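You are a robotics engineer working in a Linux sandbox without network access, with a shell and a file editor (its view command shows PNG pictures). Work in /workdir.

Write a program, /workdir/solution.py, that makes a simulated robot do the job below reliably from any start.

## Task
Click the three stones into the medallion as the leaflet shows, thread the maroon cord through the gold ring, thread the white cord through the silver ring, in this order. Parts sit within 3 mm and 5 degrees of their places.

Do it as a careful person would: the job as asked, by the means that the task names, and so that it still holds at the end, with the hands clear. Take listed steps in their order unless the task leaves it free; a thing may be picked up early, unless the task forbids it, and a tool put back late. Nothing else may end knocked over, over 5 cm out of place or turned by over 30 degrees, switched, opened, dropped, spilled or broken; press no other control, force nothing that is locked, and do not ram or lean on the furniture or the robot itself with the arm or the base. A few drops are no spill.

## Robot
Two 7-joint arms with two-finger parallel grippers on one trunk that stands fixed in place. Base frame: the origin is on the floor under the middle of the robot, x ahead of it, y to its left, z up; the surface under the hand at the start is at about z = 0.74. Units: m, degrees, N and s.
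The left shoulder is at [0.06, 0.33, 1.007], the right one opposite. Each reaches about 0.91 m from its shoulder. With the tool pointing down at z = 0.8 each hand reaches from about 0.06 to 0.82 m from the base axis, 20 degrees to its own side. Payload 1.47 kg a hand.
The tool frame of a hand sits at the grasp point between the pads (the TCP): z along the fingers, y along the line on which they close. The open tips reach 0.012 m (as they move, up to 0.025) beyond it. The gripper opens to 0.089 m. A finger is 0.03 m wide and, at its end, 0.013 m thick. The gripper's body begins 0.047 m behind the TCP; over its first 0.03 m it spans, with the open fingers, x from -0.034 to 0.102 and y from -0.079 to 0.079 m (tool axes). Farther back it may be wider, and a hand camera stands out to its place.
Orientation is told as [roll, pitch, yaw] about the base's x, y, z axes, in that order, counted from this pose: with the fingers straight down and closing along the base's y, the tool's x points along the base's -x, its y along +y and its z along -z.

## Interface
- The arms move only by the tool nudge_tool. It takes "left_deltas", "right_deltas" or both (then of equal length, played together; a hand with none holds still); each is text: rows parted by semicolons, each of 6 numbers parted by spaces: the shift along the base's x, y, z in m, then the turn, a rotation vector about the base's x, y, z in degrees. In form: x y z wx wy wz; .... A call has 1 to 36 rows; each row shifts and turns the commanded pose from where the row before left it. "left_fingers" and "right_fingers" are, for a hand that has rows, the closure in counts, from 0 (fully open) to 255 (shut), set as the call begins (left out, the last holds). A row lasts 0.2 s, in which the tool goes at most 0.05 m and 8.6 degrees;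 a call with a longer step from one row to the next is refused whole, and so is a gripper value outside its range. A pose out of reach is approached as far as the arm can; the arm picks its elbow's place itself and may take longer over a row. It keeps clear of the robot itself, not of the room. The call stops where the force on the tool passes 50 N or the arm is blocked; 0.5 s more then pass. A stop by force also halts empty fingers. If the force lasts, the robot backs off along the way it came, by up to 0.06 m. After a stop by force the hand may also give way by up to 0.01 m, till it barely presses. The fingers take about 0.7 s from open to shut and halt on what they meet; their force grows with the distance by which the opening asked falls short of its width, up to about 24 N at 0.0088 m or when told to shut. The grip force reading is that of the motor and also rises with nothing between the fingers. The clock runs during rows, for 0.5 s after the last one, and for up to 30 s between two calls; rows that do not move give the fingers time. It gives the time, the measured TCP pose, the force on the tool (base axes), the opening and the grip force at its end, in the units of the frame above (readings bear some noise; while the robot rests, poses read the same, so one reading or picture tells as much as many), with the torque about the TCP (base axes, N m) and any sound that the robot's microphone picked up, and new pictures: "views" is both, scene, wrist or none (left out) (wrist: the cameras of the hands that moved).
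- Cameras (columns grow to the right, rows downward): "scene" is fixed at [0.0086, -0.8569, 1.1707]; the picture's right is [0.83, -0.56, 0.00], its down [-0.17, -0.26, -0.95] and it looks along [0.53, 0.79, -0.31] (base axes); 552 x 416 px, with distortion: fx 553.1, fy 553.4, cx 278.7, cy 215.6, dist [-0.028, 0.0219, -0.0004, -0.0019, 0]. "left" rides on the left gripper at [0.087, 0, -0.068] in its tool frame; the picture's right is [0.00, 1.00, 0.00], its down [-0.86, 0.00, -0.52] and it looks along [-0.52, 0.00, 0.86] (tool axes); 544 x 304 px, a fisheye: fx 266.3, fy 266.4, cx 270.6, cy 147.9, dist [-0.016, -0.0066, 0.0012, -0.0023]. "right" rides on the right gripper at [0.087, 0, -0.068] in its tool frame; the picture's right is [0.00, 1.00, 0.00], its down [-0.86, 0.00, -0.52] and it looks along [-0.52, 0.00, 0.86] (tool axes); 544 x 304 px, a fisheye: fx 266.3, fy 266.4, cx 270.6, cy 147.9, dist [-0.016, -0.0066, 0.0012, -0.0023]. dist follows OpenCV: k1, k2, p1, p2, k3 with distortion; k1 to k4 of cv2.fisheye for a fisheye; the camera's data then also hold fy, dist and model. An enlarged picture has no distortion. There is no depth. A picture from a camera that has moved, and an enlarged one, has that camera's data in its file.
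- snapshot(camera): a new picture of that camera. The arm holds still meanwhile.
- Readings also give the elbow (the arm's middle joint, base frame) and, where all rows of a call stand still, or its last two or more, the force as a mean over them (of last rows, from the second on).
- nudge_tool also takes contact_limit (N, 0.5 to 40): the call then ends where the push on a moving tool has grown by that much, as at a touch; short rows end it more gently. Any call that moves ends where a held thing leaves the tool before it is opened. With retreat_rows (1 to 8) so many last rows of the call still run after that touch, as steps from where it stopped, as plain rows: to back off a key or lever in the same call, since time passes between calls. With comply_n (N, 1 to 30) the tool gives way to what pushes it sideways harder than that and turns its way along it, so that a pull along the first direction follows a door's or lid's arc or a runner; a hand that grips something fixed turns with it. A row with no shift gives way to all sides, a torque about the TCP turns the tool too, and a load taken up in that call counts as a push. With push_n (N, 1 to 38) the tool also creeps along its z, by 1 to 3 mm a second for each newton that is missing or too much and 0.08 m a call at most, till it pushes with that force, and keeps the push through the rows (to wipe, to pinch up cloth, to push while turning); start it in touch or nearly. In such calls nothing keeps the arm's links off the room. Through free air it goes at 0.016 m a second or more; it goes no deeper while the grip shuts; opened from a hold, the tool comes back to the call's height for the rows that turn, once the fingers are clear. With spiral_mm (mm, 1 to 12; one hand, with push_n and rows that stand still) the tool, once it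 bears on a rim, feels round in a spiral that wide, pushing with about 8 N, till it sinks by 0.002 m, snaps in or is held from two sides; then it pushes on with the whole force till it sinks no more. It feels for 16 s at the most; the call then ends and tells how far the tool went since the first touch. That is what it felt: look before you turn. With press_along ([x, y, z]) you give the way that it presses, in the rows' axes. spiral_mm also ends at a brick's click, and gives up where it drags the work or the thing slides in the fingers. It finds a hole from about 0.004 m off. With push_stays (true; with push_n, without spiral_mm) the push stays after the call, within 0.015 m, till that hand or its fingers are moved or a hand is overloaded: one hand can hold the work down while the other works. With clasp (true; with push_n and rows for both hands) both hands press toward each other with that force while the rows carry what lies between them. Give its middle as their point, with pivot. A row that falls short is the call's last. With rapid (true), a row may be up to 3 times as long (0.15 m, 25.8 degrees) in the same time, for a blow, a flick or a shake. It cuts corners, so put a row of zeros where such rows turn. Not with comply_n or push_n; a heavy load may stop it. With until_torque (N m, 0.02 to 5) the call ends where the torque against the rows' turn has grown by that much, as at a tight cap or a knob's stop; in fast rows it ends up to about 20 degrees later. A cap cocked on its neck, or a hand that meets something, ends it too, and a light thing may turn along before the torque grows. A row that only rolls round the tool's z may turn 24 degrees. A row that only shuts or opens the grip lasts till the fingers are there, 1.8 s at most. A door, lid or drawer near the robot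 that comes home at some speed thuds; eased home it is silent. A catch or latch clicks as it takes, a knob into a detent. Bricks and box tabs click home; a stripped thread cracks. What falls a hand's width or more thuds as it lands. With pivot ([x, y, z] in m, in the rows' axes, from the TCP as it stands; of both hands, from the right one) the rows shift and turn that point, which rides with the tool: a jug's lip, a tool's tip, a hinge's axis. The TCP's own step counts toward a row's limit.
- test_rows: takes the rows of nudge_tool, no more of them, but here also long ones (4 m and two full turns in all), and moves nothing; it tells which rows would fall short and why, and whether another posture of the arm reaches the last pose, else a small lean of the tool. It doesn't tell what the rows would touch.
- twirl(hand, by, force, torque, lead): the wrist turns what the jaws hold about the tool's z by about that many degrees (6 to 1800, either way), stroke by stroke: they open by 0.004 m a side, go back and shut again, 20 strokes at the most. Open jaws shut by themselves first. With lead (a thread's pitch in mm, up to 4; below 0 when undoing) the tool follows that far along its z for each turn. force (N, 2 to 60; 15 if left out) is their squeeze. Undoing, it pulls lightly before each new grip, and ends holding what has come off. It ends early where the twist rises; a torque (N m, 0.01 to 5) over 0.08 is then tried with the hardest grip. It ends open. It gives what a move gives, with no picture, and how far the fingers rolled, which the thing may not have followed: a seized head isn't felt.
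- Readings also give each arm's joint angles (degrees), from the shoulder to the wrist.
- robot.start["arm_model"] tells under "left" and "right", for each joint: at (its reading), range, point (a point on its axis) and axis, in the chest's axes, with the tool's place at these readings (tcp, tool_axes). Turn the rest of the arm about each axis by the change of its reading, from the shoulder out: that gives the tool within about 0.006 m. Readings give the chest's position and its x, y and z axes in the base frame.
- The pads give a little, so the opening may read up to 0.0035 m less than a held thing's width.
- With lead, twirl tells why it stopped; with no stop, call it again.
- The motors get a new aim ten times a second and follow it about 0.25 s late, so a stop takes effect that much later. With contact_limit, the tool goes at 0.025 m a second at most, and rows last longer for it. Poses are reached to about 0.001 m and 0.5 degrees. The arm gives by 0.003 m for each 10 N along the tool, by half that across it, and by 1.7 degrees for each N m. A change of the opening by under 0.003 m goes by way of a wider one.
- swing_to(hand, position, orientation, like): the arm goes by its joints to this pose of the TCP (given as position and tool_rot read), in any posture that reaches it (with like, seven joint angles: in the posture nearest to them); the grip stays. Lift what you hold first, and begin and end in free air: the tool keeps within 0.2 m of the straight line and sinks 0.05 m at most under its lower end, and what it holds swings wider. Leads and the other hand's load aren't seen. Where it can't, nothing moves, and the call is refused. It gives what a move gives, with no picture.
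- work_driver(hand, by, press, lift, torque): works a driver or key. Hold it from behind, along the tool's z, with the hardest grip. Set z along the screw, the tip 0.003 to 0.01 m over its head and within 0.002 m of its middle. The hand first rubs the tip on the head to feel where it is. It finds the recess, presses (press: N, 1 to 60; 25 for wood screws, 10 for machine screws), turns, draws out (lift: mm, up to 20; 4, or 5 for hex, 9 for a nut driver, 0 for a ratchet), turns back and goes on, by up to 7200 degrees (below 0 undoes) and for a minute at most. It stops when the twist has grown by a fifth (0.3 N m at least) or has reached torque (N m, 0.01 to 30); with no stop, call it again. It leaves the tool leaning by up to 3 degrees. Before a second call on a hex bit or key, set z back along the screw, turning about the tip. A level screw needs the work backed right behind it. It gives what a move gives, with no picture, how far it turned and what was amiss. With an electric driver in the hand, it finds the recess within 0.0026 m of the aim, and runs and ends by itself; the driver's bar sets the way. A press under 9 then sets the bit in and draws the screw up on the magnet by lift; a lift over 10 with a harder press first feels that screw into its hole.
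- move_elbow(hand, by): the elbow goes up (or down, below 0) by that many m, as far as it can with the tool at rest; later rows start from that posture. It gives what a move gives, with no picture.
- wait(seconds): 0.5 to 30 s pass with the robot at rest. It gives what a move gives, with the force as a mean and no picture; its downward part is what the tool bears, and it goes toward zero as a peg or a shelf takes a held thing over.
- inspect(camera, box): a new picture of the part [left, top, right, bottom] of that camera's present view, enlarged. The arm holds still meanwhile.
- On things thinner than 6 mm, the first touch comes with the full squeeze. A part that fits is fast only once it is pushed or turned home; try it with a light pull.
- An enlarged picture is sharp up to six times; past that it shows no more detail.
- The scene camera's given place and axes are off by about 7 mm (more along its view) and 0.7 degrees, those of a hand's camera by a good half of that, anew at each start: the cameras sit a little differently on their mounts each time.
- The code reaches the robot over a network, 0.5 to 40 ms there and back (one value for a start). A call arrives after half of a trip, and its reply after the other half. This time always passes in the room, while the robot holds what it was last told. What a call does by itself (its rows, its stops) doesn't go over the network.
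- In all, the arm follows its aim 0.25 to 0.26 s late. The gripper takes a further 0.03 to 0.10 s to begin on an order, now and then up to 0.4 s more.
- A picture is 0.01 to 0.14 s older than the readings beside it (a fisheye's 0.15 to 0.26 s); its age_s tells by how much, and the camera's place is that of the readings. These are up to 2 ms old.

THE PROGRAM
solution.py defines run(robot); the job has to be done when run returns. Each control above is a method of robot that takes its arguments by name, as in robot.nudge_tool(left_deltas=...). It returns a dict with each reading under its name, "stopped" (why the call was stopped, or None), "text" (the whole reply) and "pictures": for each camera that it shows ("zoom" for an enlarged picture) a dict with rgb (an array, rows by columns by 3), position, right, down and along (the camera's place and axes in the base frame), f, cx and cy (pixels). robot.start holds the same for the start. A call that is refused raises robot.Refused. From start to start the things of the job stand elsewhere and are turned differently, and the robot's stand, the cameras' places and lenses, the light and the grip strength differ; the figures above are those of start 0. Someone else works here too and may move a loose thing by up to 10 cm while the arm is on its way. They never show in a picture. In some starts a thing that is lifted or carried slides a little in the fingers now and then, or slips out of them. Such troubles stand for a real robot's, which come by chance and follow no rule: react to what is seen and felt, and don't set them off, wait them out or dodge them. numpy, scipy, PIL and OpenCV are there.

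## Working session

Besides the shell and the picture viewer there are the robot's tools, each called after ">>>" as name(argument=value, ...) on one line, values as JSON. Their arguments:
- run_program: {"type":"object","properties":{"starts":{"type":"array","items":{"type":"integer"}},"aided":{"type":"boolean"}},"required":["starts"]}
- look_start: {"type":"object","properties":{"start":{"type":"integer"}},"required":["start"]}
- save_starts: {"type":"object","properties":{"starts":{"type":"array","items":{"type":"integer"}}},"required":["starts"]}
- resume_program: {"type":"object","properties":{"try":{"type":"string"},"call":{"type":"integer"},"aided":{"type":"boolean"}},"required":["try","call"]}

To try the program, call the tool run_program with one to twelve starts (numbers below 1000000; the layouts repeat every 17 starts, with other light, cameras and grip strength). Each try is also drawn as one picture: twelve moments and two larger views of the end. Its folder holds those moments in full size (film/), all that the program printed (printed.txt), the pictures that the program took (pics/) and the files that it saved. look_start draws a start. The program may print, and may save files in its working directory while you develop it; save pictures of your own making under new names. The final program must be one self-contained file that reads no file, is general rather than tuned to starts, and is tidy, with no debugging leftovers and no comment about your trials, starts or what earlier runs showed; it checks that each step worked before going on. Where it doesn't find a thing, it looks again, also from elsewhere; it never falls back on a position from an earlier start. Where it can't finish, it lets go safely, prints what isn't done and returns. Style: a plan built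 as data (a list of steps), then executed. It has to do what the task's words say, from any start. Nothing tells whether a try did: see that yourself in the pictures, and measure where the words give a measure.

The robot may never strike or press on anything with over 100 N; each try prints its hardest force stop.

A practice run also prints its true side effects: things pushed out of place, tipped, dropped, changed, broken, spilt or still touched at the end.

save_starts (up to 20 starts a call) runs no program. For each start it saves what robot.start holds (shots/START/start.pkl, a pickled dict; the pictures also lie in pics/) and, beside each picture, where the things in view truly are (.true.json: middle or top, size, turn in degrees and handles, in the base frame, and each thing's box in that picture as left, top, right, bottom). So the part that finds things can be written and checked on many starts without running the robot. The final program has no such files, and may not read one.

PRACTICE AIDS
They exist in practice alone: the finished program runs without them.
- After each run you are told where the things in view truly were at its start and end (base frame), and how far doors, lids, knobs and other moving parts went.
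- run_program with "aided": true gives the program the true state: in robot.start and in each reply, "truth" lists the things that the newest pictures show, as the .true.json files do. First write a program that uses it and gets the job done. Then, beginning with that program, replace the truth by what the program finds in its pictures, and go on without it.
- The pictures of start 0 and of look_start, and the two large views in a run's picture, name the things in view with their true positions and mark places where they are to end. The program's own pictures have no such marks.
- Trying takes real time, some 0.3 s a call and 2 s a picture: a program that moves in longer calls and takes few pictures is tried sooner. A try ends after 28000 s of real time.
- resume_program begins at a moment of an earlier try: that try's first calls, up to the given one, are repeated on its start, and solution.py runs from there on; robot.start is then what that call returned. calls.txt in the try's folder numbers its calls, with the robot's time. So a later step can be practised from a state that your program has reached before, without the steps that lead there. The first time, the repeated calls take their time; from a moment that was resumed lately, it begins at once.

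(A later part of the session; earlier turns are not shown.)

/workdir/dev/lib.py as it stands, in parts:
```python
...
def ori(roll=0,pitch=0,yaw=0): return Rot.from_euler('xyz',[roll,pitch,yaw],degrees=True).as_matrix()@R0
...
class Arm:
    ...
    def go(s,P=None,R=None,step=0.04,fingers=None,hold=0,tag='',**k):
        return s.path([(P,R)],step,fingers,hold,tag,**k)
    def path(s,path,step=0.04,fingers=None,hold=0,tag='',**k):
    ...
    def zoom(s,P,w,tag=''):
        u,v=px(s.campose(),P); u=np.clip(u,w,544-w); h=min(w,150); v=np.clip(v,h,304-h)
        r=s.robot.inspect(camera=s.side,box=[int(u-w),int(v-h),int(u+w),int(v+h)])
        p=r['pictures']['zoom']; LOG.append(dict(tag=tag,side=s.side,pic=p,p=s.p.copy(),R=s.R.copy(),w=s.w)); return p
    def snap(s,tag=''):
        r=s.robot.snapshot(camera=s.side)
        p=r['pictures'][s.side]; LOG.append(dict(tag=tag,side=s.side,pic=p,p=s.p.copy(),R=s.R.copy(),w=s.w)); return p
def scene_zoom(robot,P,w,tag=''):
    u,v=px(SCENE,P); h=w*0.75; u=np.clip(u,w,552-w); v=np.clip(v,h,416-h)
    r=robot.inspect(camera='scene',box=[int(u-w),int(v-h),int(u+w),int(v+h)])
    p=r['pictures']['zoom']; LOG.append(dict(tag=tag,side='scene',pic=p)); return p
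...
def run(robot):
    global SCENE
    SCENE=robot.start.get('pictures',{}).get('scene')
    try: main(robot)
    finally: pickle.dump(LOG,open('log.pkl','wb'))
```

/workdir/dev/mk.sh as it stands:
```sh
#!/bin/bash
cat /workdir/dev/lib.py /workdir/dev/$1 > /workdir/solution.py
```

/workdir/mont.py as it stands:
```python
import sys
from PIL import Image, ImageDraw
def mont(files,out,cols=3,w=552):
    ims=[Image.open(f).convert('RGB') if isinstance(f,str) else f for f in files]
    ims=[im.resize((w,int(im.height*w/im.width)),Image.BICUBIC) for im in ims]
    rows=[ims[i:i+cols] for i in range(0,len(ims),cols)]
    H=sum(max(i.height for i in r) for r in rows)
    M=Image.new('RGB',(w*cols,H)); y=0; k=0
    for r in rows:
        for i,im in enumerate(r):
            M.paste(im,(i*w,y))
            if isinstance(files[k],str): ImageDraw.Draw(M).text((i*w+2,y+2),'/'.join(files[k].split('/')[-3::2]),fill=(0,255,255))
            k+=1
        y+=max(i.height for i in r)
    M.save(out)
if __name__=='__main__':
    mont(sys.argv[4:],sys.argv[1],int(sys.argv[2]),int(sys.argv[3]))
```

>>> run_program(starts=[1], aided=true)

```text
start 1: the program ran to its end; ended at 21 s after 13 calls; force stops 0; side effects: nk white cord is still touched; picture: runs/007_start1/film.png
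truly, at the start (base frame, m): green stone middle [0.264, -0.223, 0.757], turned 143.0 degrees; red stone middle [0.232, -0.036, 0.757], turned 54.0 degrees; blue stone middle [0.261, -0.115, 0.757], turned -101.0 degrees; maroon cord middle [0.394, 0.144, 0.753]; gold ring top [0.395, -0.056, 0.821], turned 0.0 degrees; white cord middle [0.394, -0.332, 0.753]; silver ring top [0.395, -0.134, 0.821], turned -180.0 degrees; gold medallion middle [0.395, -0.095, 0.821], turned -90.0 degrees; yellow work board middle [0.385, -0.095, 0.778], turned -90.0 degrees; blue rope middle [0.598, 0.075, 0.747]; blue rope brass end middle [0.598, -0.038, 0.748], turned 178.0 degrees; red rope brass end middle [0.628, 0.108, 0.748], turned -1.0 degrees; yellow rope middle [0.598, -0.265, 0.747]; blue rope brass end middle [0.598, 0.188, 0.748], turned -1.0 degrees; yellow rope brass end middle [0.598, -0.107, 0.748], turned -1.0 degrees; red rope brass end middle [0.628, -0.298, 0.748], turned 178.0 degrees
truly, at the end (base frame, m): green stone middle [0.264, -0.223, 0.757], turned 143.0 degrees; red stone middle [0.232, -0.036, 0.757], turned 54.0 degrees; blue stone middle [0.261, -0.115, 0.757], turned -101.0 degrees; maroon cord middle [0.394, 0.144, 0.753]; gold ring top [0.395, -0.056, 0.821], turned 0.0 degrees; white cord middle [0.47, -0.19, 0.922]; silver ring top [0.395, -0.134, 0.821], turned -180.0 degrees; gold medallion middle [0.395, -0.095, 0.821], turned -90.0 degrees; yellow work board middle [0.385, -0.095, 0.778], turned -90.0 degrees; blue rope middle [0.598, 0.075, 0.747]; blue rope brass end middle [0.598, -0.038, 0.748], turned 178.0 degrees; red rope brass end middle [0.628, 0.108, 0.748], turned -1.0 degrees; yellow rope brass end middle [0.598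, -0.107, 0.748], turned -1.0 degrees; yellow rope middle [0.598, -0.265, 0.747]; blue rope brass end middle [0.598, 0.188, 0.748], turned -1.0 degrees; red rope middle [0.628, -0.095, 0.746]
 left t 1.8 p [0.3004 0.2003 1.0023] err [0.4 0.3 2.3] rot [-0.1, -0.1, 0.0] w 0.0891 g 0.0 F [-0.8  0.   0.7] J [38.1, -41.8, -7.6, 146.2, -5.2, 75.3, -146.3]  []
 right t 4.7 p [ 0.3803 -0.3504  0.9507] err [ 0.3 -0.4  0.7] rot [-0.2, 0.0, -90.4] w 0.0178 g 0.1 F [-0.7  0.3  0.2] J [45.3, -39.3, -42.4, 144.9, -27.2, 68.9, -69.0]  []
 right t 6.7 p [ 0.3835 -0.3876  0.7866] err [0.5 0.4 1.6] rot [-0.1, 0.0, -90.3] w 0.0178 g 0.1 F [ 0.1 -0.1 -0.4] J [58.7, -13.6, -73.5, 156.6, -26.6, 30.1, -80.6]  []
touch right t 8.6 p [ 0.3826 -0.388   0.7772] err [-0.4  0.  12.2] rot [-0.1, 0.0, -90.3] w 0.0178 g 0.0 F [-0.8 -1.1  1.1] J [63.2, -10.5, -77.8, 157.2, -23.1, 27.1, -83.3] stopped in row 7 (right hand): the force on the tool changed []
close right t 10.3 p [ 0.3827 -0.388   0.7774] err [ 0.1  0.  -0.1] rot [-0.1, 0.0, -90.3] w 0.0014 g 27.9 F [-0.7  0.   0.7] J [63.1, -10.6, -77.7, 157.2, -23.1, 27.1, -83.3]  []
 right t 13.8 p [ 0.4007 -0.3299  0.9792] err [ 0.7  0.1 -0.8] rot [-0.1, 0.0, -90.3] w 0.0014 g 27.5 F [-0.3  0.4 -0.1] J [49.0, -35.3, -41.1, 138.4, -23.6, 71.4, -68.2]  []
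 right t 17.8 p [ 0.4693 -0.1921  1.0309] err [2.2 1.4 0.4] rot [0.2, -0.4, 0.1] w 0.0008 g 27.8 F [ 0.1 -0.7  0.4] J [87.8, -21.3, -59.9, 116.0, -18.9, 75.5, -145.6]  []
 left t 20.5 p [0.395  0.0274 0.9428] err [0.9 0.9 2.3] rot [-19.4, 29.6, 54.8] w 0.0891 g 0.1 F [-0.4  0.8  0.7] J [44.5, -12.0, -11.6, 141.5, 45.0, 38.8, -120.4]  []
{'position': array([ 0.3814, -0.1927,  1.0979]), 'right': array([-0.0045,  1.    ,  0.0058]), 'down': array([0.8536, 0.0008, 0.5209]), 'along': array([ 0.5209,  0.0073, -0.8536]), 'f': 1202.3, 'cx': 274.8, 'cy': 762.5, 'age_s': 0.192}
[ 517   35   27  135 2219] (np.float64(540.55), np.float64(39.45)) (array([ 0.3825, -0.1959,  1.0951]), array([ 0.0048,  0.1967, -0.9804]))
[ 281  175   41  369 8826] (np.float64(288.2549019607843), np.float64(178.98039215686273)) (array([ 0.3825, -0.1959,  1.0951]), array([ 0.0954,  0.0213, -0.9952]))
{'position': array([ 0.3814, -0.1927,  1.0979]), 'right': array([-0.0045,  1.    ,  0.0058]), 'down': array([0.8536, 0.0008, 0.5209]), 'along': array([ 0.5209,  0.0072, -0.8536]), 'f': 1268.4, 'cx': 275.0, 'cy': 1037.3, 'age_s': 0.212}
```

```bash
cd /workdir/runs/007_start1; cat calls.txt | tail -8; python3 ../../mont.py /tmp/m.png 3 544 $(ls pics/*.png | grep -v 000_)
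```

```text
6 13.8 s nudge_tool
7 17.8 s nudge_tool
8 20.5 s nudge_tool
9 20.5 s snapshot
10 20.6 s snapshot
11 20.6 s inspect
12 20.7 s inspect
13 20.7 s inspect
```

View /tmp/m.png

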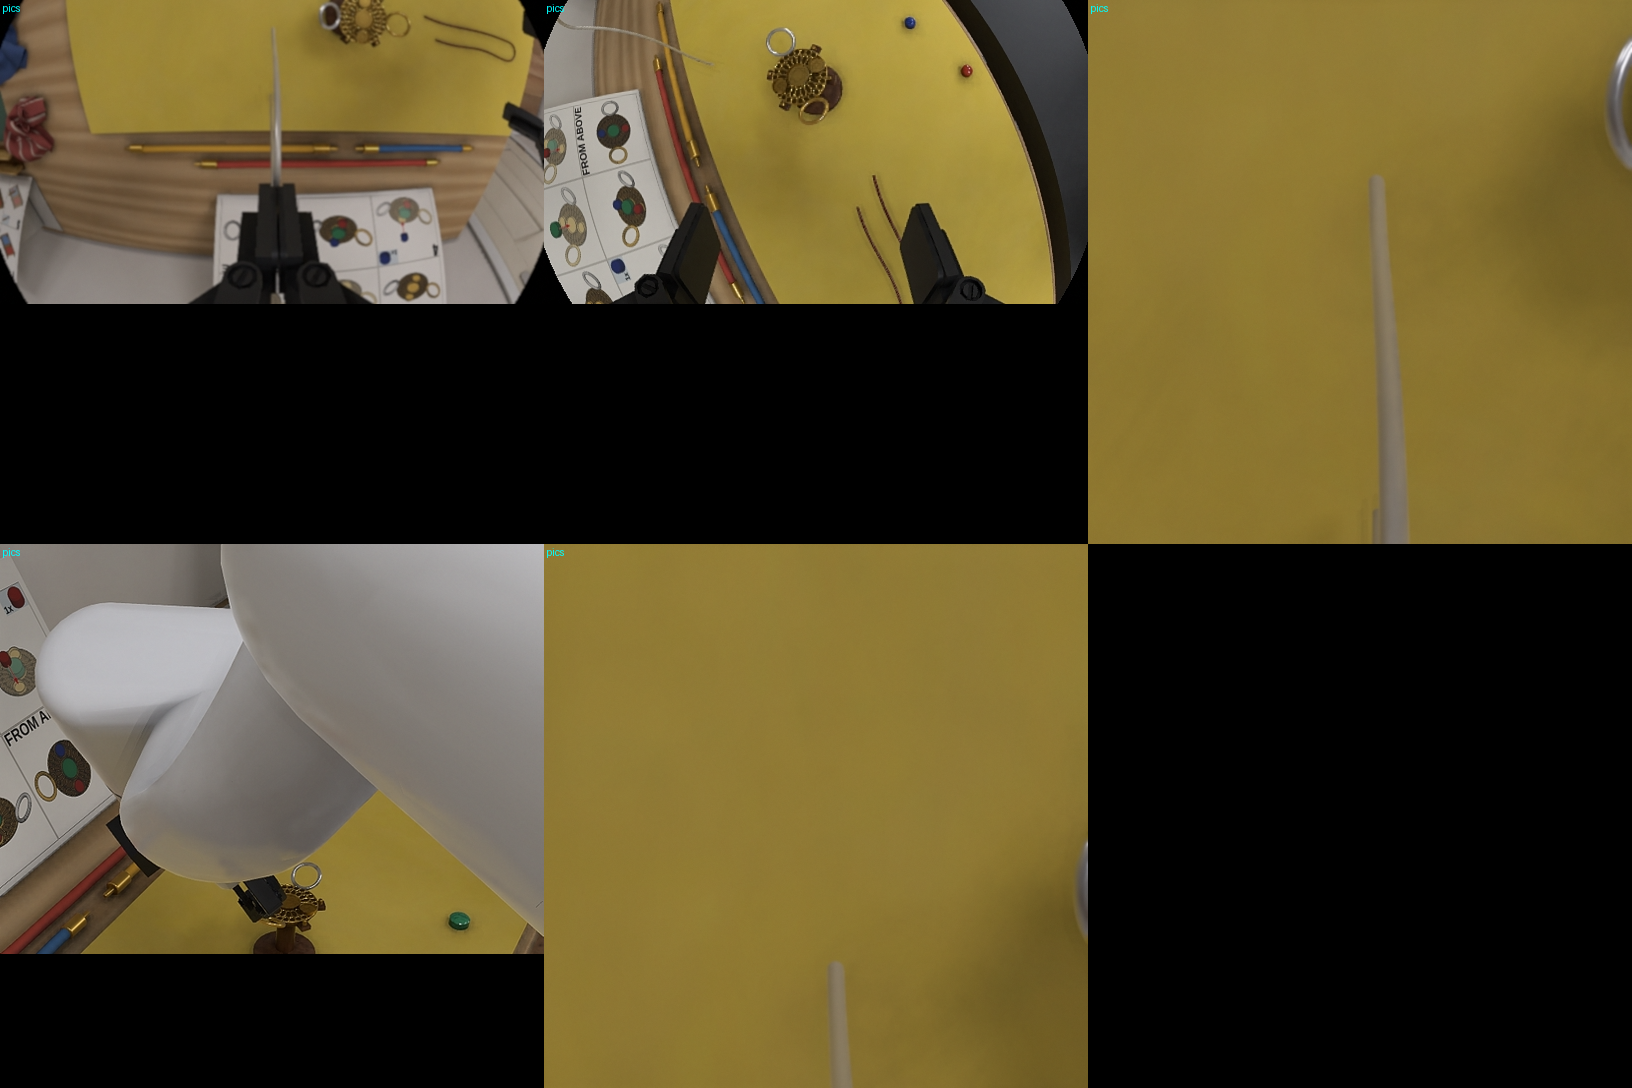

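```bash
cd /workdir/dev; cat > /tmp/t.py <<'E'
import json,numpy as np
p=json.load(open('../runs/007_start1/pics/010_left.json'))
x,y=(170-p['cx'])/p['f'],(66-p['cy'])/p['fy']; th=np.hypot(x,y); th2=th/(1-0.016*th**2)
d=np.sin(th2)*(x*np.array(p['right'])+y*np.array(p['down']))/th+np.cos(th2)*np.array(p['along'])
o=np.array([0.3825,-0.1959,1.0951]); r=np.array([0.0954,0.0213,-0.9952])
t=np.linalg.lstsq(np.c_[r,-d],np.array(p['position'])-o,rcond=None); print(t[0],np.sqrt(t[1]),o+r*t[0][0],o+r*t[0][0]-[0.4693,-0.1921,1.0309-0.0237])
E
python3 /tmp/t.py; cat > e6.py <<'E'
def main(robot):
    M=np.array([0.3941,-0.0948,0.8205]); ring=M+[0,-0.0387,0]
    L,R=Arm(robot,'left'),Arm(robot,'right')
    o=np.array([0.3825,-0.1959,1.0951]); r=np.array([0.0954,0.0213,-0.9952])
    tip=o+r*0.24-R.p
    L.go(ring+[0.0,0.2,0.03],Rot.from_euler('x',-25,degrees=True).as_matrix()@ori(0,0,-90+360) if 0 else Rot.from_euler('x',-70,degrees=True).as_matrix()@ori(0,0,90),hold=2) if 0 else None
    def look():
        R.zoom(ring,50); L.zoom(ring+[0,0,0.0],140)
    R.go(ring-tip-r*0.03,step=0.015,hold=3); look()
    R.go(ring-tip+r*0.04,step=0.008,hold=3); look()
    # feed: finger edge goes toward ring
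    def pose(edge,th):
        Q=ori(0,-th,0); return ring+edge-Q@[0.015,0,0.0237],Q
    R.path([pose([0.045,0,0.06],10)],step=0.008,hold=3); look()
    R.path([pose([0.035,0,0.03],20)],step=0.008,hold=3); R.zoom(ring,120); L.zoom(ring,140)
    R.path([pose([0.016,0,0.012],25)],step=0.008,hold=3); R.zoom(ring,120); L.zoom(ring,140)
    R.go(fingers=200,hold=4); L.zoom(ring,140)
    R.go(R.cp+[0.0,0,0.08],hold=3); R.snap(); L.snap()
    R.go(ring+[0.06,0,0.2],ori(),hold=3); L.go([0.3,0.4,1.0]); R.snap(); R.zoom(ring,50); scene_zoom(robot,ring,120)
E
sed -i "s/SCENE=robot.start.get('pictures',{}).get('scene')/SCENE=(robot.start.get('pictures') or {}).get('scene') or robot.snapshot(camera='scene')['pictures']['scene']/" lib.py; ./mk.sh e6.py
```

```text
Traceback (most recent call last):
  File "/tmp/t.py", line 2, in <module>
    p=json.load(open('../runs/007_start1/pics/010_left.json'))
                ~~~~^^^^^^^^^^^^^^^^^^^^^^^^^^^^^^^^^^^^^^^^^
FileNotFoundError: [Errno 2] No such file or directory: '../runs/007_start1/pics/010_left.json'
```

>>> resume_program(try="runs/007_start1", call=8, aided=true)

```text
start 1: the program ran to its end; ended at 40 s after 26 calls; force stops 0; side effects: none; picture: runs/008_start1/film.png
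truly, at the start (base frame, m): green stone middle [0.264, -0.223, 0.757], turned 143.0 degrees; red stone middle [0.232, -0.036, 0.757], turned 54.0 degrees; blue stone middle [0.261, -0.115, 0.757], turned -101.0 degrees; maroon cord middle [0.394, 0.144, 0.753]; gold ring top [0.395, -0.056, 0.821], turned 0.0 degrees; white cord middle [0.394, -0.332, 0.753]; silver ring top [0.395, -0.134, 0.821], turned -180.0 degrees; gold medallion middle [0.395, -0.095, 0.821], turned -90.0 degrees; yellow work board middle [0.385, -0.095, 0.778], turned -90.0 degrees; blue rope middle [0.598, 0.075, 0.747]; blue rope brass end middle [0.598, -0.038, 0.748], turned 178.0 degrees; red rope brass end middle [0.628, 0.108, 0.748], turned -1.0 degrees; yellow rope middle [0.598, -0.265, 0.747]; blue rope brass end middle [0.598, 0.188, 0.748], turned -1.0 degrees; yellow rope brass end middle [0.598, -0.107, 0.748], turned -1.0 degrees; red rope brass end middle [0.628, -0.298, 0.748], turned 178.0 degrees
truly, at the end (base frame, m): green stone middle [0.264, -0.223, 0.757], turned 143.0 degrees; red stone middle [0.232, -0.036, 0.757], turned 54.0 degrees; blue stone middle [0.261, -0.115, 0.757], turned -101.0 degrees; maroon cord middle [0.394, 0.144, 0.753]; gold ring top [0.395, -0.056, 0.821], turned 0.0 degrees; white cord middle [0.45, -0.133, 0.755]; silver ring top [0.395, -0.134, 0.821], turned -180.0 degrees; gold medallion middle [0.395, -0.095, 0.821], turned -90.0 degrees; yellow work board middle [0.385, -0.095, 0.778], turned -90.0 degrees; yellow rope brass end middle [0.598, -0.107, 0.748], turned -1.0 degrees; blue rope brass end middle [0.598, -0.038, 0.748], turned 178.0 degrees; red rope middle [0.628, -0.095, 0.746]; yellow rope middle [0.598, -0.265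, 0.747]; red rope brass end middle [0.628, -0.298, 0.748], turned 178.0 degrees; blue rope middle [0.598, 0.075, 0.747]; medallion leaflet middle [0.791, -0.076, 0.873], turned -90.0 degrees
 right t 22.5 p [ 0.4544 -0.1352  1.0238] err [-0.242  0.751 -1.504] rot [0.2, -0.4, 0.2] w 0.0008 g 27.9 F [ 0.1  0.5 -0.1] J [91.6, -16.2, -58.6, 115.7, -14.5, 73.0, -142.0]  []
 right t 25.5 p [ 0.4606 -0.1343  0.9551] err [-0.72  0.16 -0.54] rot [0.2, -0.4, 0.2] w 0.0008 g 27.8 F [-0.5 -0.2  0.3] J [94.0, -9.9, -65.2, 123.3, -10.4, 60.8, -146.0]  []
 right t 28.1 p [ 0.449  -0.1333  0.9061] err [-0.7567  0.2    -0.3447] rot [0.2, -9.6, -0.1] w 0.0008 g 28.1 F [-0.6  0.4 -0.7] J [87.9, -13.8, -58.3, 137.4, -23.7, 43.8, -134.1]  []
 right t 30.4 p [ 0.4348 -0.1332  0.8786] err [-0.2895  0.3     0.699 ] rot [-0.1, -19.6, -0.2] w 0.0008 g 27.8 F [-0.7  0.4  0.3] J [79.2, -14.7, -50.0, 147.6, -42.7, 31.2, -116.4]  []
 right t 32.4 p [ 0.4125 -0.1328  0.859 ] err [-1.1786  0.7    -1.3188] rot [0.2, -24.3, 0.1] w 0.0008 g 27.8 F [ 0.8 -0.3  0. ] J [73.5, -14.8, -44.5, 153.5, -57.2, 25.6, -101.9]  []
 right t 34.2 p [ 0.4126 -0.1327  0.859 ] err [-1.0786  0.8    -1.3188] rot [0.2, -24.3, 0.1] w 0.0187 g 0.0 F [-0.2 -0.5  0.3] J [73.5, -14.8, -44.5, 153.5, -57.2, 25.6, -101.9]  []
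 right t 35.8 p [ 0.4114 -0.1342  0.9388] err [-2.2786 -0.7    -1.5188] rot [0.2, -24.4, 0.1] w 0.0187 g 0.0 F [-0.5  0.4 -0.2] J [74.8, -29.8, -39.2, 149.4, -49.7, 44.3, -110.1]  []
 right t 37.8 p [ 0.4525 -0.1344  1.019 ] err [-1.6 -0.9 -1.5] rot [-0.2, 0.2, -0.1] w 0.0187 g 0.0 F [0.8 0.6 0.1] J [92.1, -15.6, -59.2, 116.0, -14.1, 72.9, -141.7]  []
 left t 40.4 p [0.2999 0.3998 1.002 ] err [-0.1 -0.2  2. ] rot [-19.6, 29.9, 54.8] w 0.0891 g 0.1 F [ 0.  -0.3  0.1] J [12.5, -43.5, -43.6, 142.3, 4.9, 84.5, -139.8]  []
```

```bash
cd /workdir/runs/008_start1; ls ../007_start1/pics pics; python3 ../../mont.py /tmp/m.png 4 400 $(ls pics/*.png | grep -v 000_)
```

```text
../007_start1/pics:
000_left.json
000_left.png
000_right.json
000_right.png
000_scene.json
000_scene.png
012_right.json
012_right.png
013_left.json
013_left.png
014_zoom.json
014_zoom.png
015_zoom.json
015_zoom.png
016_zoom.json
016_zoom.png

pics:
013_scene.json
013_scene.png
015_zoom.json
015_zoom.png
016_zoom.json
016_zoom.png
018_zoom.json
018_zoom.png
020_zoom.json
020_zoom.png
022_zoom.json
022_zoom.png
023_zoom.json
023_zoom.png
025_zoom.json
025_zoom.png
026_zoom.json
026_zoom.png
029_zoom.json
029_zoom.png
030_zoom.json
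030_zoom.png
032_zoom.json
032_zoom.png
034_right.json
034_right.png
035_left.json
035_left.png
039_right.json
039_right.png
040_zoom.json
040_zoom.png
041_zoom.json
041_zoom.png
```

View /tmp/m.png

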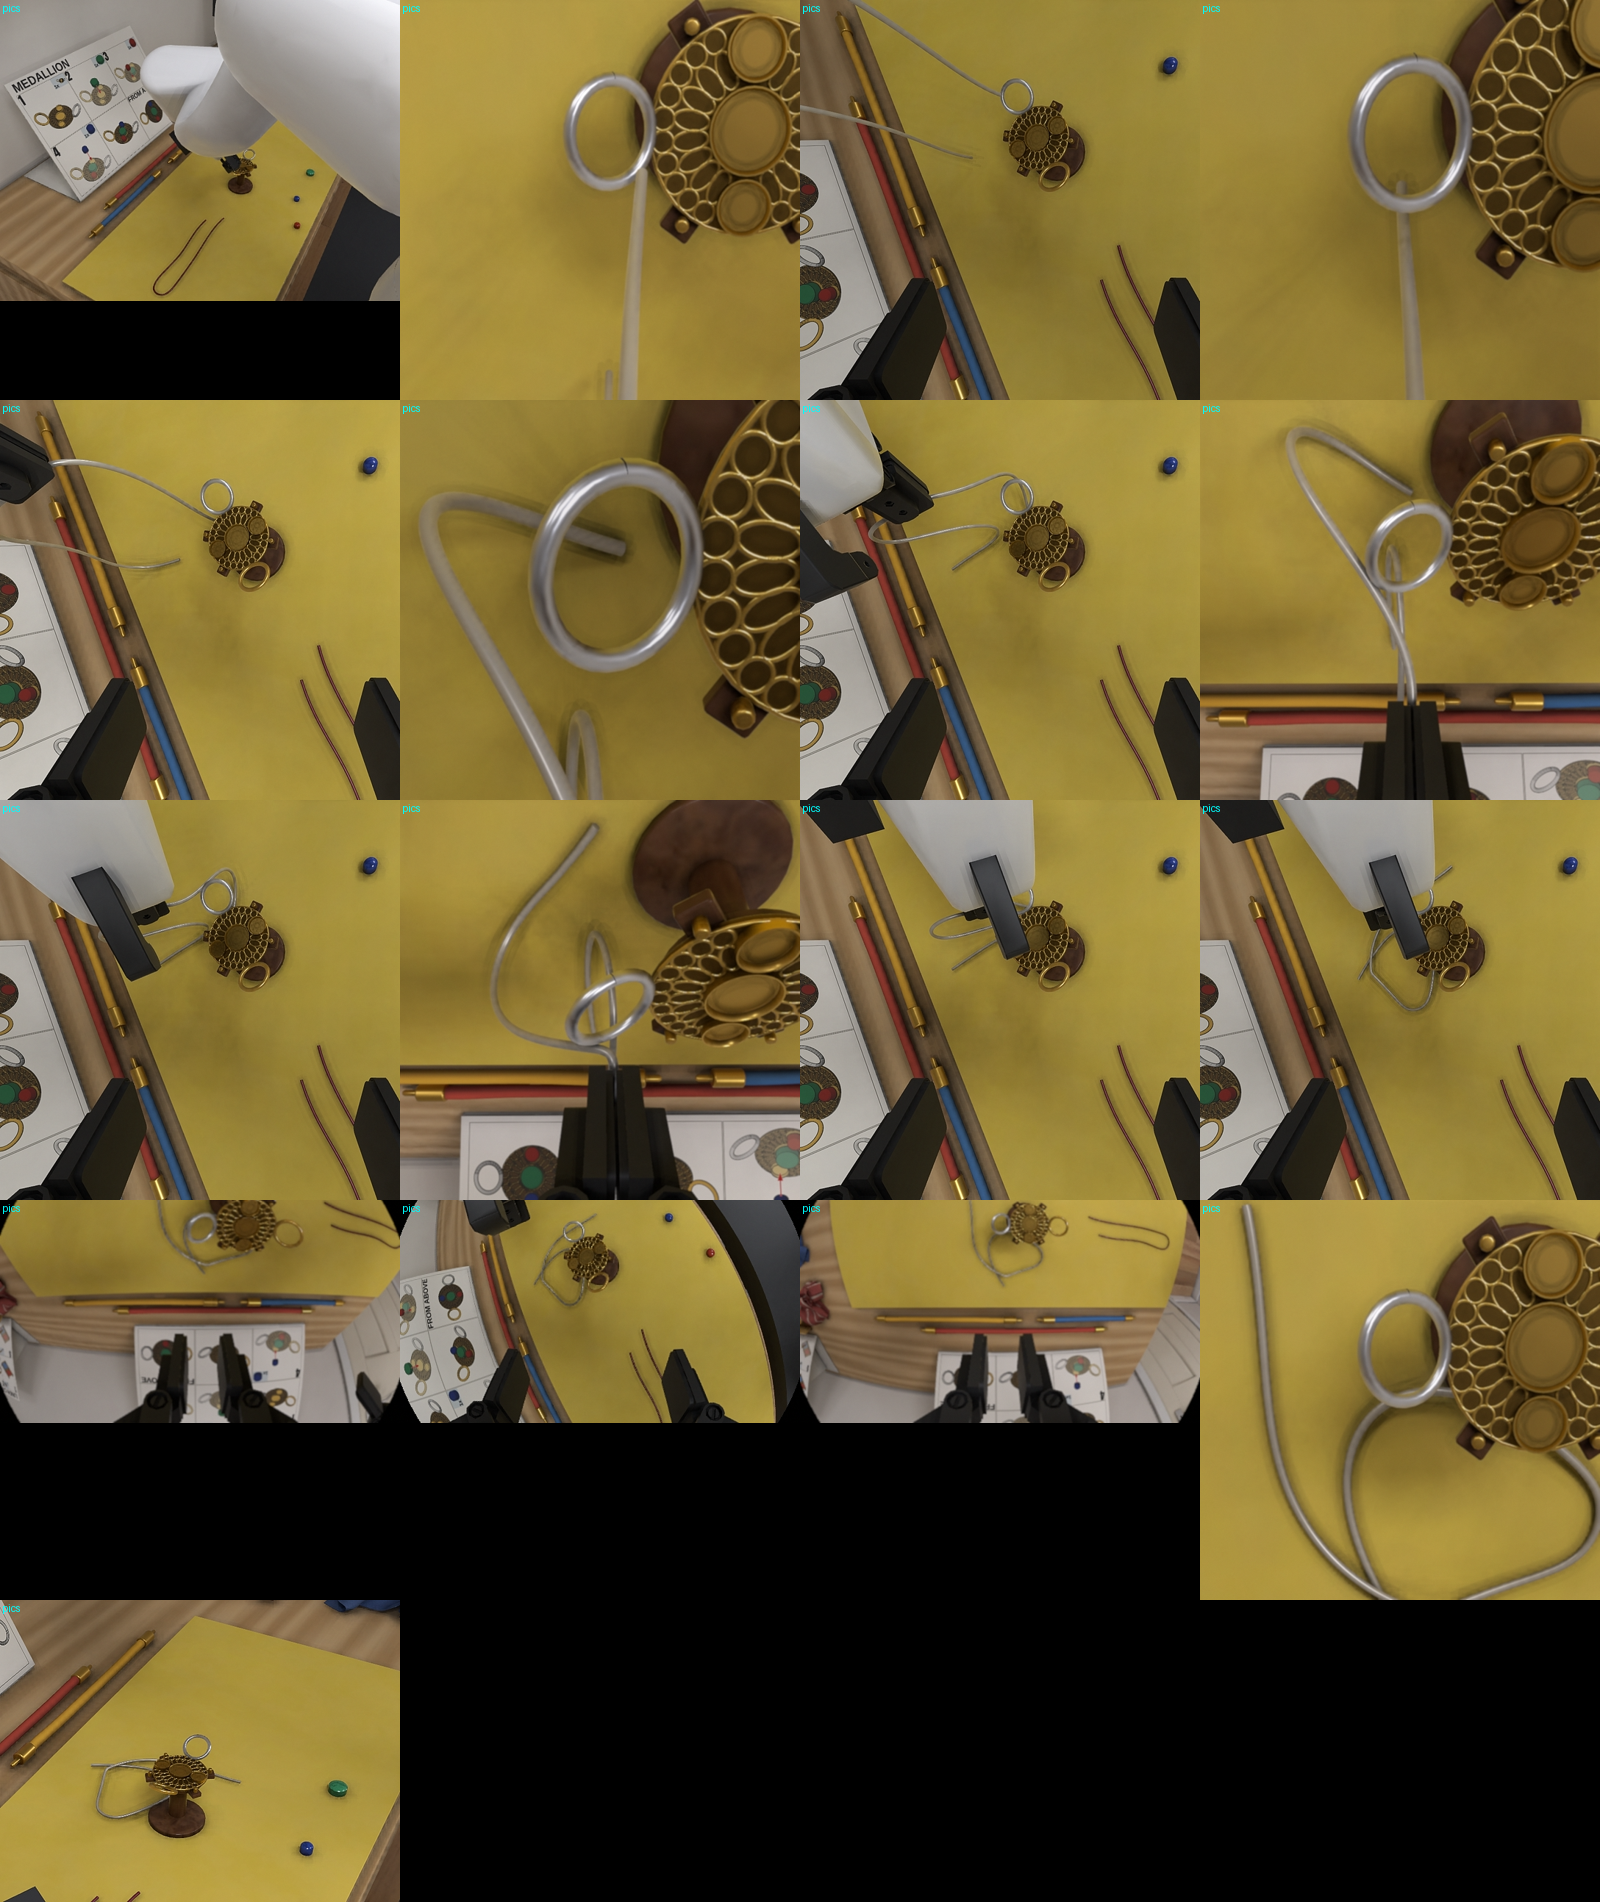

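```bash
cd /workdir/dev; sed -i 's/010_left/013_left/' /tmp/t.py; python3 /tmp/t.py; cd ../runs/008_start1/pics; python3 ../../../mont.py /tmp/m.png 2 800 015_zoom.png 016_zoom.png 018_zoom.png 020_zoom.png
```

```text
[0.27901452 0.29149408] [0.07824605] [ 0.40911799 -0.18995699  0.81742475] [-0.06018201  0.00214301 -0.18977525]
```

View /tmp/m.png

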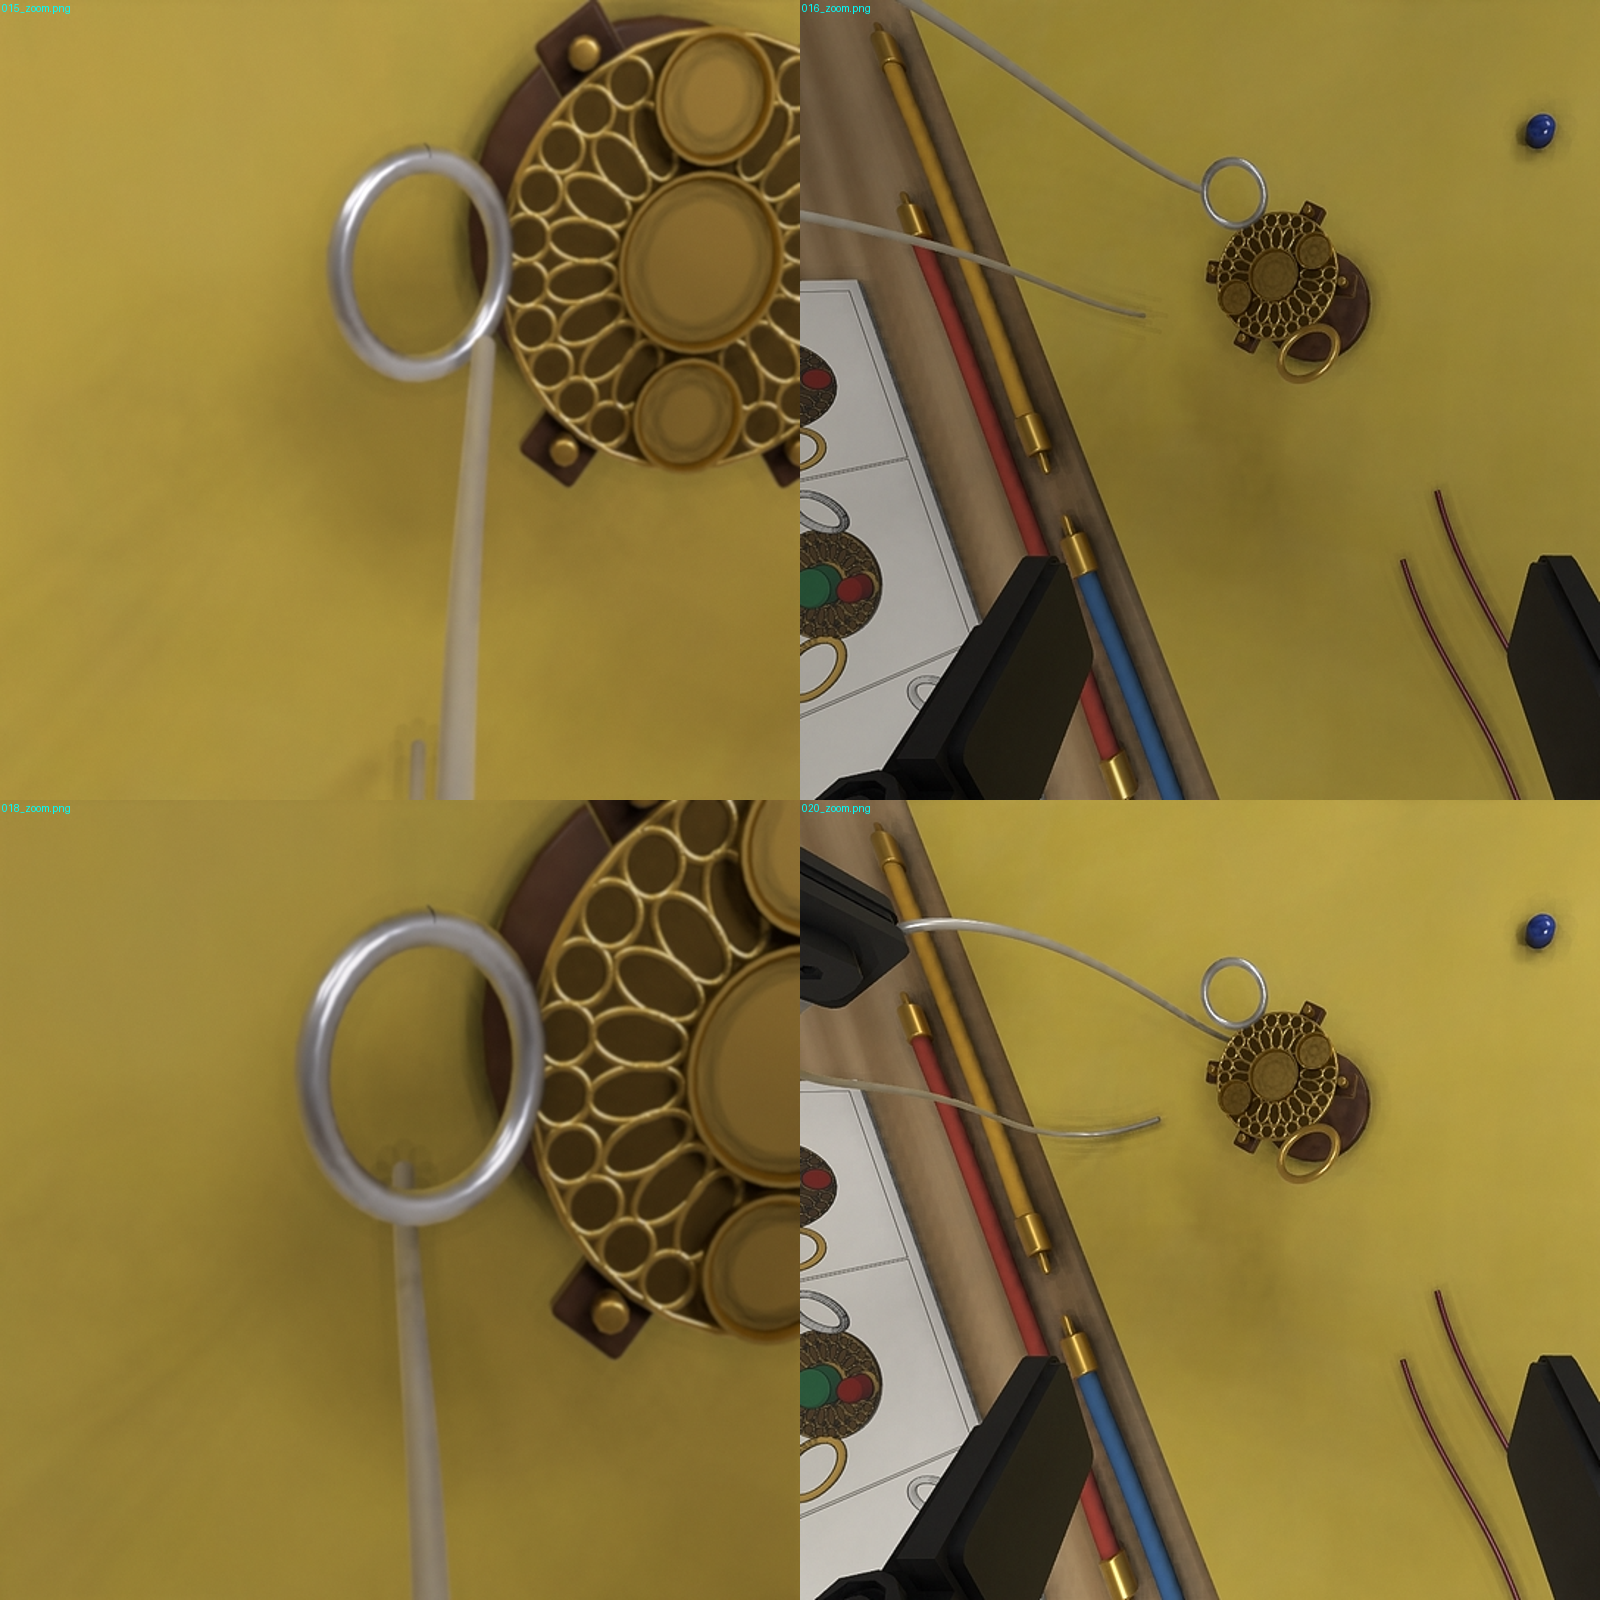

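```bash
cd /workdir/dev; cat > /tmp/t.py <<'E'
import json,numpy as np
np.set_printoptions(precision=4,suppress=True)
def pl(f,pts,y):
    p=json.load(open(f)); out=[]
    for u,v in pts:
        u,v=u*544/800,v*544/800
        d=(u-p['cx'])/p['f']*np.array(p['right'])+(v-p['cy'])/p['f']*np.array(p['down'])+p['along']
        out.append(p['position']+d*(y-p['position'][1])/d[1])
    out=np.array(out); print(out, np.linalg.norm(np.diff(out,axis=0),axis=1).sum())
D='../runs/008_start1/pics/'
pl(D+'020_zoom.json',[(103,128),(150,123),(200,132),(250,150),(300,172),(350,195),(400,222),(428,238)],-0.1343)
pl(D+'020_zoom.json',[(5,273),(50,281),(100,291),(150,307),(200,322),(250,334),(300,335),(358,320)],-0.1343)
pl(D+'016_zoom.json',[(110,3),(200,62),(300,135),(402,191)],-0.1352)
pl(D+'016_zoom.json',[(0,215),(200,265),(344,315)],-0.1352)
pl(D+'016_zoom.json',[(434,192)],-0.1335)
E
python3 /tmp/t.py
```

```text
[[ 0.4539 -0.1343  0.9254]
 [ 0.4448 -0.1343  0.9182]
 [ 0.4386 -0.1343  0.9064]
 [ 0.4344 -0.1343  0.8902]
 [ 0.4307 -0.1343  0.8693]
 [ 0.4265 -0.1343  0.8432]
 [ 0.4228 -0.1343  0.8071]
 [ 0.4206 -0.1343  0.7811]] 0.1517330672688741
[[ 0.5254 -0.1343  0.9093]
 [ 0.524  -0.1343  0.8961]
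 [ 0.5229 -0.1343  0.8788]
 [ 0.5255 -0.1343  0.8553]
 [ 0.528  -0.1343  0.827 ]
 [ 0.5286 -0.1343  0.7937]
 [ 0.5192 -0.1343  0.7635]
 [ 0.4921 -0.1343  0.7414]] 0.18253799236141066
[[ 0.4229 -0.1352  0.945 ]
 [ 0.4209 -0.1352  0.9217]
 [ 0.4197 -0.1352  0.8819]
 [ 0.4111 -0.1352  0.8248]] 0.12098671467386742
[[ 0.5004 -0.1352  0.9242]
 [ 0.4928 -0.1352  0.8578]
 [ 0.493  -0.1352  0.7544]] 0.17019488394397553
[[ 0.4009 -0.1335  0.8139]] 0.0
```

```bash
cd /workdir/dev; cat > /tmp/t.py <<'E'
import json,numpy as np,cv2
np.set_printoptions(precision=2,suppress=True,linewidth=200)
def prof(f,rows,c0,c1):
    p=json.load(open(f+'.json')); im=cv2.imread(f+'.png')[...,::-1].astype(float)
    print(f,p['f'],p['position'],p['cy'])
    for r in rows:
        s=im[r-2:r+3,c0:c1].mean(0); b=s[:,2]/(s[:,0]+s[:,1])*2; b-=np.median(b); 
        k=np.argmax(b); w=(b>b.max()/2).sum(); print(r,k+c0,w,round(b.max(),2),round(b[max(0,k-25):k+25].sum()/b.max(),1))
prof('../runs/007_start1/pics/014_zoom',[185,200,250,300,400,480],230,350)
prof('../runs/008_start1/pics/015_zoom',[250,270,330,400,480],270,345)
prof('../runs/008_start1/pics/018_zoom',[254,300,330,400,480],240,320)
a=cv2.imread('../runs/008_start1/pics/015_zoom.png')[170:290,270:390]
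b=cv2.imread('../runs/008_start1/pics/016_zoom.png')[90:170,240:320]
c=cv2.imread('../runs/008_start1/pics/018_zoom.png')[210:330,215:335]
cv2.imwrite('/tmp/m.png',np.hstack([cv2.resize(x,(480,480),interpolation=cv2.INTER_CUBIC) for x in (a,b,c)]))
E
python3 /tmp/t.py
```

```text
../runs/007_start1/pics/014_zoom 1202.3 [0.3814, -0.1927, 1.0979] 762.5
185 288 16 0.38 14.8
200 289 16 0.38 15.5
250 292 18 0.37 16.6
300 298 21 0.36 19.2
400 303 25 0.42 24.1
480 305 27 0.48 25.4
../runs/008_start1/pics/015_zoom 1202.3 [0.3665, -0.136, 1.0907] 762.5
250 292 34 0.15 19.2
270 329 17 0.43 15.7
330 326 18 0.42 17.1
400 320 21 0.4 19.2
480 316 23 0.42 21.5
../runs/008_start1/pics/018_zoom 1202.3 [0.3726, -0.135, 1.0222] 762.5
254 240 19 0.52 8.9
300 280 17 0.34 15.1
330 282 16 0.38 14.9
400 288 20 0.47 17.8
480 295 24 0.44 21.4
```

View /tmp/m.png

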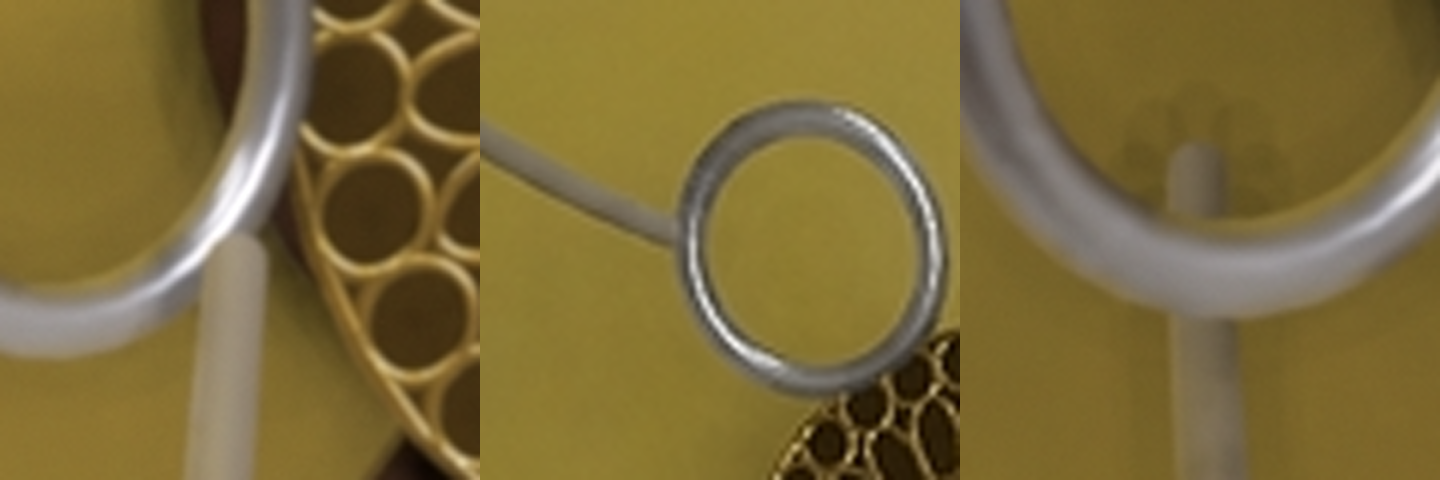

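```bash
cd /workdir/dev; cat > e7.py <<'E'
def tip(robot):
    r=robot.inspect(camera='right',box=[220,0,320,100]); p=r['pictures']['zoom']
    l=np.log(cv2.GaussianBlur(p['rgb'].astype(np.float32)+4,(0,0),1)); b=l[...,2]-(l[...,0]+l[...,1])/2; b-=np.median(b)
    n,lab,st,_=cv2.connectedComponentsWithStats((b>0.35).astype(np.uint8))
    i=1+np.argmax(st[1:,3]); ys,xs=np.nonzero(lab==i); k=ys<ys.min()+8
    print('   tip',round(xs[k].mean(),1),round(ys[k].mean(),1),r.get('time_s'))
def main(robot):
    L,R=Arm(robot,'left'),Arm(robot,'right')
    tip(robot)
    R.go(R.cp+[0,-0.03,0.05],step=0.015,hold=3)
    tip(robot)
    for t in (0.2,0.2,0.2,0.2,1,0.2,0.2,2,0.2,4):
        robot.wait(seconds=t) if t>=0.5 else time.sleep(t)
        tip(robot)
    R.go(R.cp+[-0.03,-0.03,0.0],step=0.003,hold=3)
    tip(robot)
    for t in (0.2,0.2,2,4):
        robot.wait(seconds=t) if t>=0.5 else time.sleep(t)
        tip(robot)
    R.go(R.cp+[0.0,0,-0.09],step=0.006,hold=3)
    tip(robot)
    for t in (0.2,2):
        robot.wait(seconds=t) if t>=0.5 else time.sleep(t)
        tip(robot)
E
./mk.sh e7.py
```

```text
(no output)
```

>>> resume_program(try="runs/007_start1", call=8, aided=true)

```text
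start 1: the program ran to its end; ended at 52 s after 30 calls; force stops 0; side effects: nk white cord is still touched; picture: runs/009_start1/film.png
truly, at the start (base frame, m): green stone middle [0.264, -0.223, 0.757], turned 143.0 degrees; red stone middle [0.232, -0.036, 0.757], turned 54.0 degrees; blue stone middle [0.261, -0.115, 0.757], turned -101.0 degrees; maroon cord middle [0.394, 0.144, 0.753]; gold ring top [0.395, -0.056, 0.821], turned 0.0 degrees; white cord middle [0.394, -0.332, 0.753]; silver ring top [0.395, -0.134, 0.821], turned -180.0 degrees; gold medallion middle [0.395, -0.095, 0.821], turned -90.0 degrees; yellow work board middle [0.385, -0.095, 0.778], turned -90.0 degrees; blue rope middle [0.598, 0.075, 0.747]; blue rope brass end middle [0.598, -0.038, 0.748], turned 178.0 degrees; red rope brass end middle [0.628, 0.108, 0.748], turned -1.0 degrees; yellow rope middle [0.598, -0.265, 0.747]; blue rope brass end middle [0.598, 0.188, 0.748], turned -1.0 degrees; yellow rope brass end middle [0.598, -0.107, 0.748], turned -1.0 degrees; red rope brass end middle [0.628, -0.298, 0.748], turned 178.0 degrees
truly, at the end (base frame, m): green stone middle [0.264, -0.223, 0.757], turned 143.0 degrees; red stone middle [0.232, -0.036, 0.757], turned 54.0 degrees; blue stone middle [0.261, -0.115, 0.757], turned -101.0 degrees; maroon cord middle [0.394, 0.144, 0.753]; gold ring top [0.395, -0.056, 0.821], turned 0.0 degrees; white cord middle [0.433, -0.242, 0.88]; silver ring top [0.395, -0.134, 0.821], turned -180.0 degrees; gold medallion middle [0.395, -0.095, 0.821], turned -90.0 degrees; yellow work board middle [0.385, -0.095, 0.778], turned -90.0 degrees; blue rope middle [0.598, 0.075, 0.747]; blue rope brass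 end middle [0.598, -0.038, 0.748], turned 178.0 degrees; yellow rope middle [0.598, -0.265, 0.747]; red rope brass end middle [0.628, -0.298, 0.748], turned 178.0 degrees; red rope brass end middle [0.628, 0.108, 0.748], turned -1.0 degrees; yellow rope brass end middle [0.598, -0.107, 0.748], turned -1.0 degrees; blue rope brass end middle [0.598, 0.188, 0.748], turned -1.0 degrees
   tip 288.4 254.1 None
 right t 22.6 p [ 0.4691 -0.2217  1.0796] err [ 0.3  0.9 -1.6] rot [0.0, -0.1, 0.1] w 0.0008 g 28.1 F [0.3 0.  0.2] J [85.3, -24.0, -57.3, 109.3, -20.1, 84.5, -147.8]  []
   tip 273.7 231.2 None
   tip 315.7 248.0 None
   tip 277.8 238.9 None
   tip 303.4 240.1 None
   tip 293.0 245.2 None
   tip 298.7 242.3 None
   tip 294.2 242.9 None
   tip 290.5 239.3 None
   tip 295.2 243.0 None
   tip 293.6 242.0 None
   tip 293.8 243.0 None
 right t 37.4 p [ 0.4382 -0.2525  1.0801] err [-0.6  0.1 -1.1] rot [0.0, -0.1, 0.1] w 0.0008 g 27.6 F [-0.1 -0.4 -0.2] J [78.4, -32.8, -49.8, 115.3, -24.5, 87.4, -145.5]  []
   tip 290.0 231.0 None
   tip 293.1 231.0 None
   tip 292.7 230.9 None
   tip 291.4 230.3 None
   tip 292.0 231.0 None
 right t 49.3 p [ 0.4378 -0.2524  0.9906] err [-1.   0.2 -0.6] rot [0.0, -0.1, 0.2] w 0.0008 g 28.0 F [0.1 0.1 0.3] J [78.2, -33.7, -55.4, 129.0, -28.5, 73.8, -143.8]  []
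   tip 302.1 219.1 None
   tip 284.1 242.9 None
   tip 287.9 233.3 None
```

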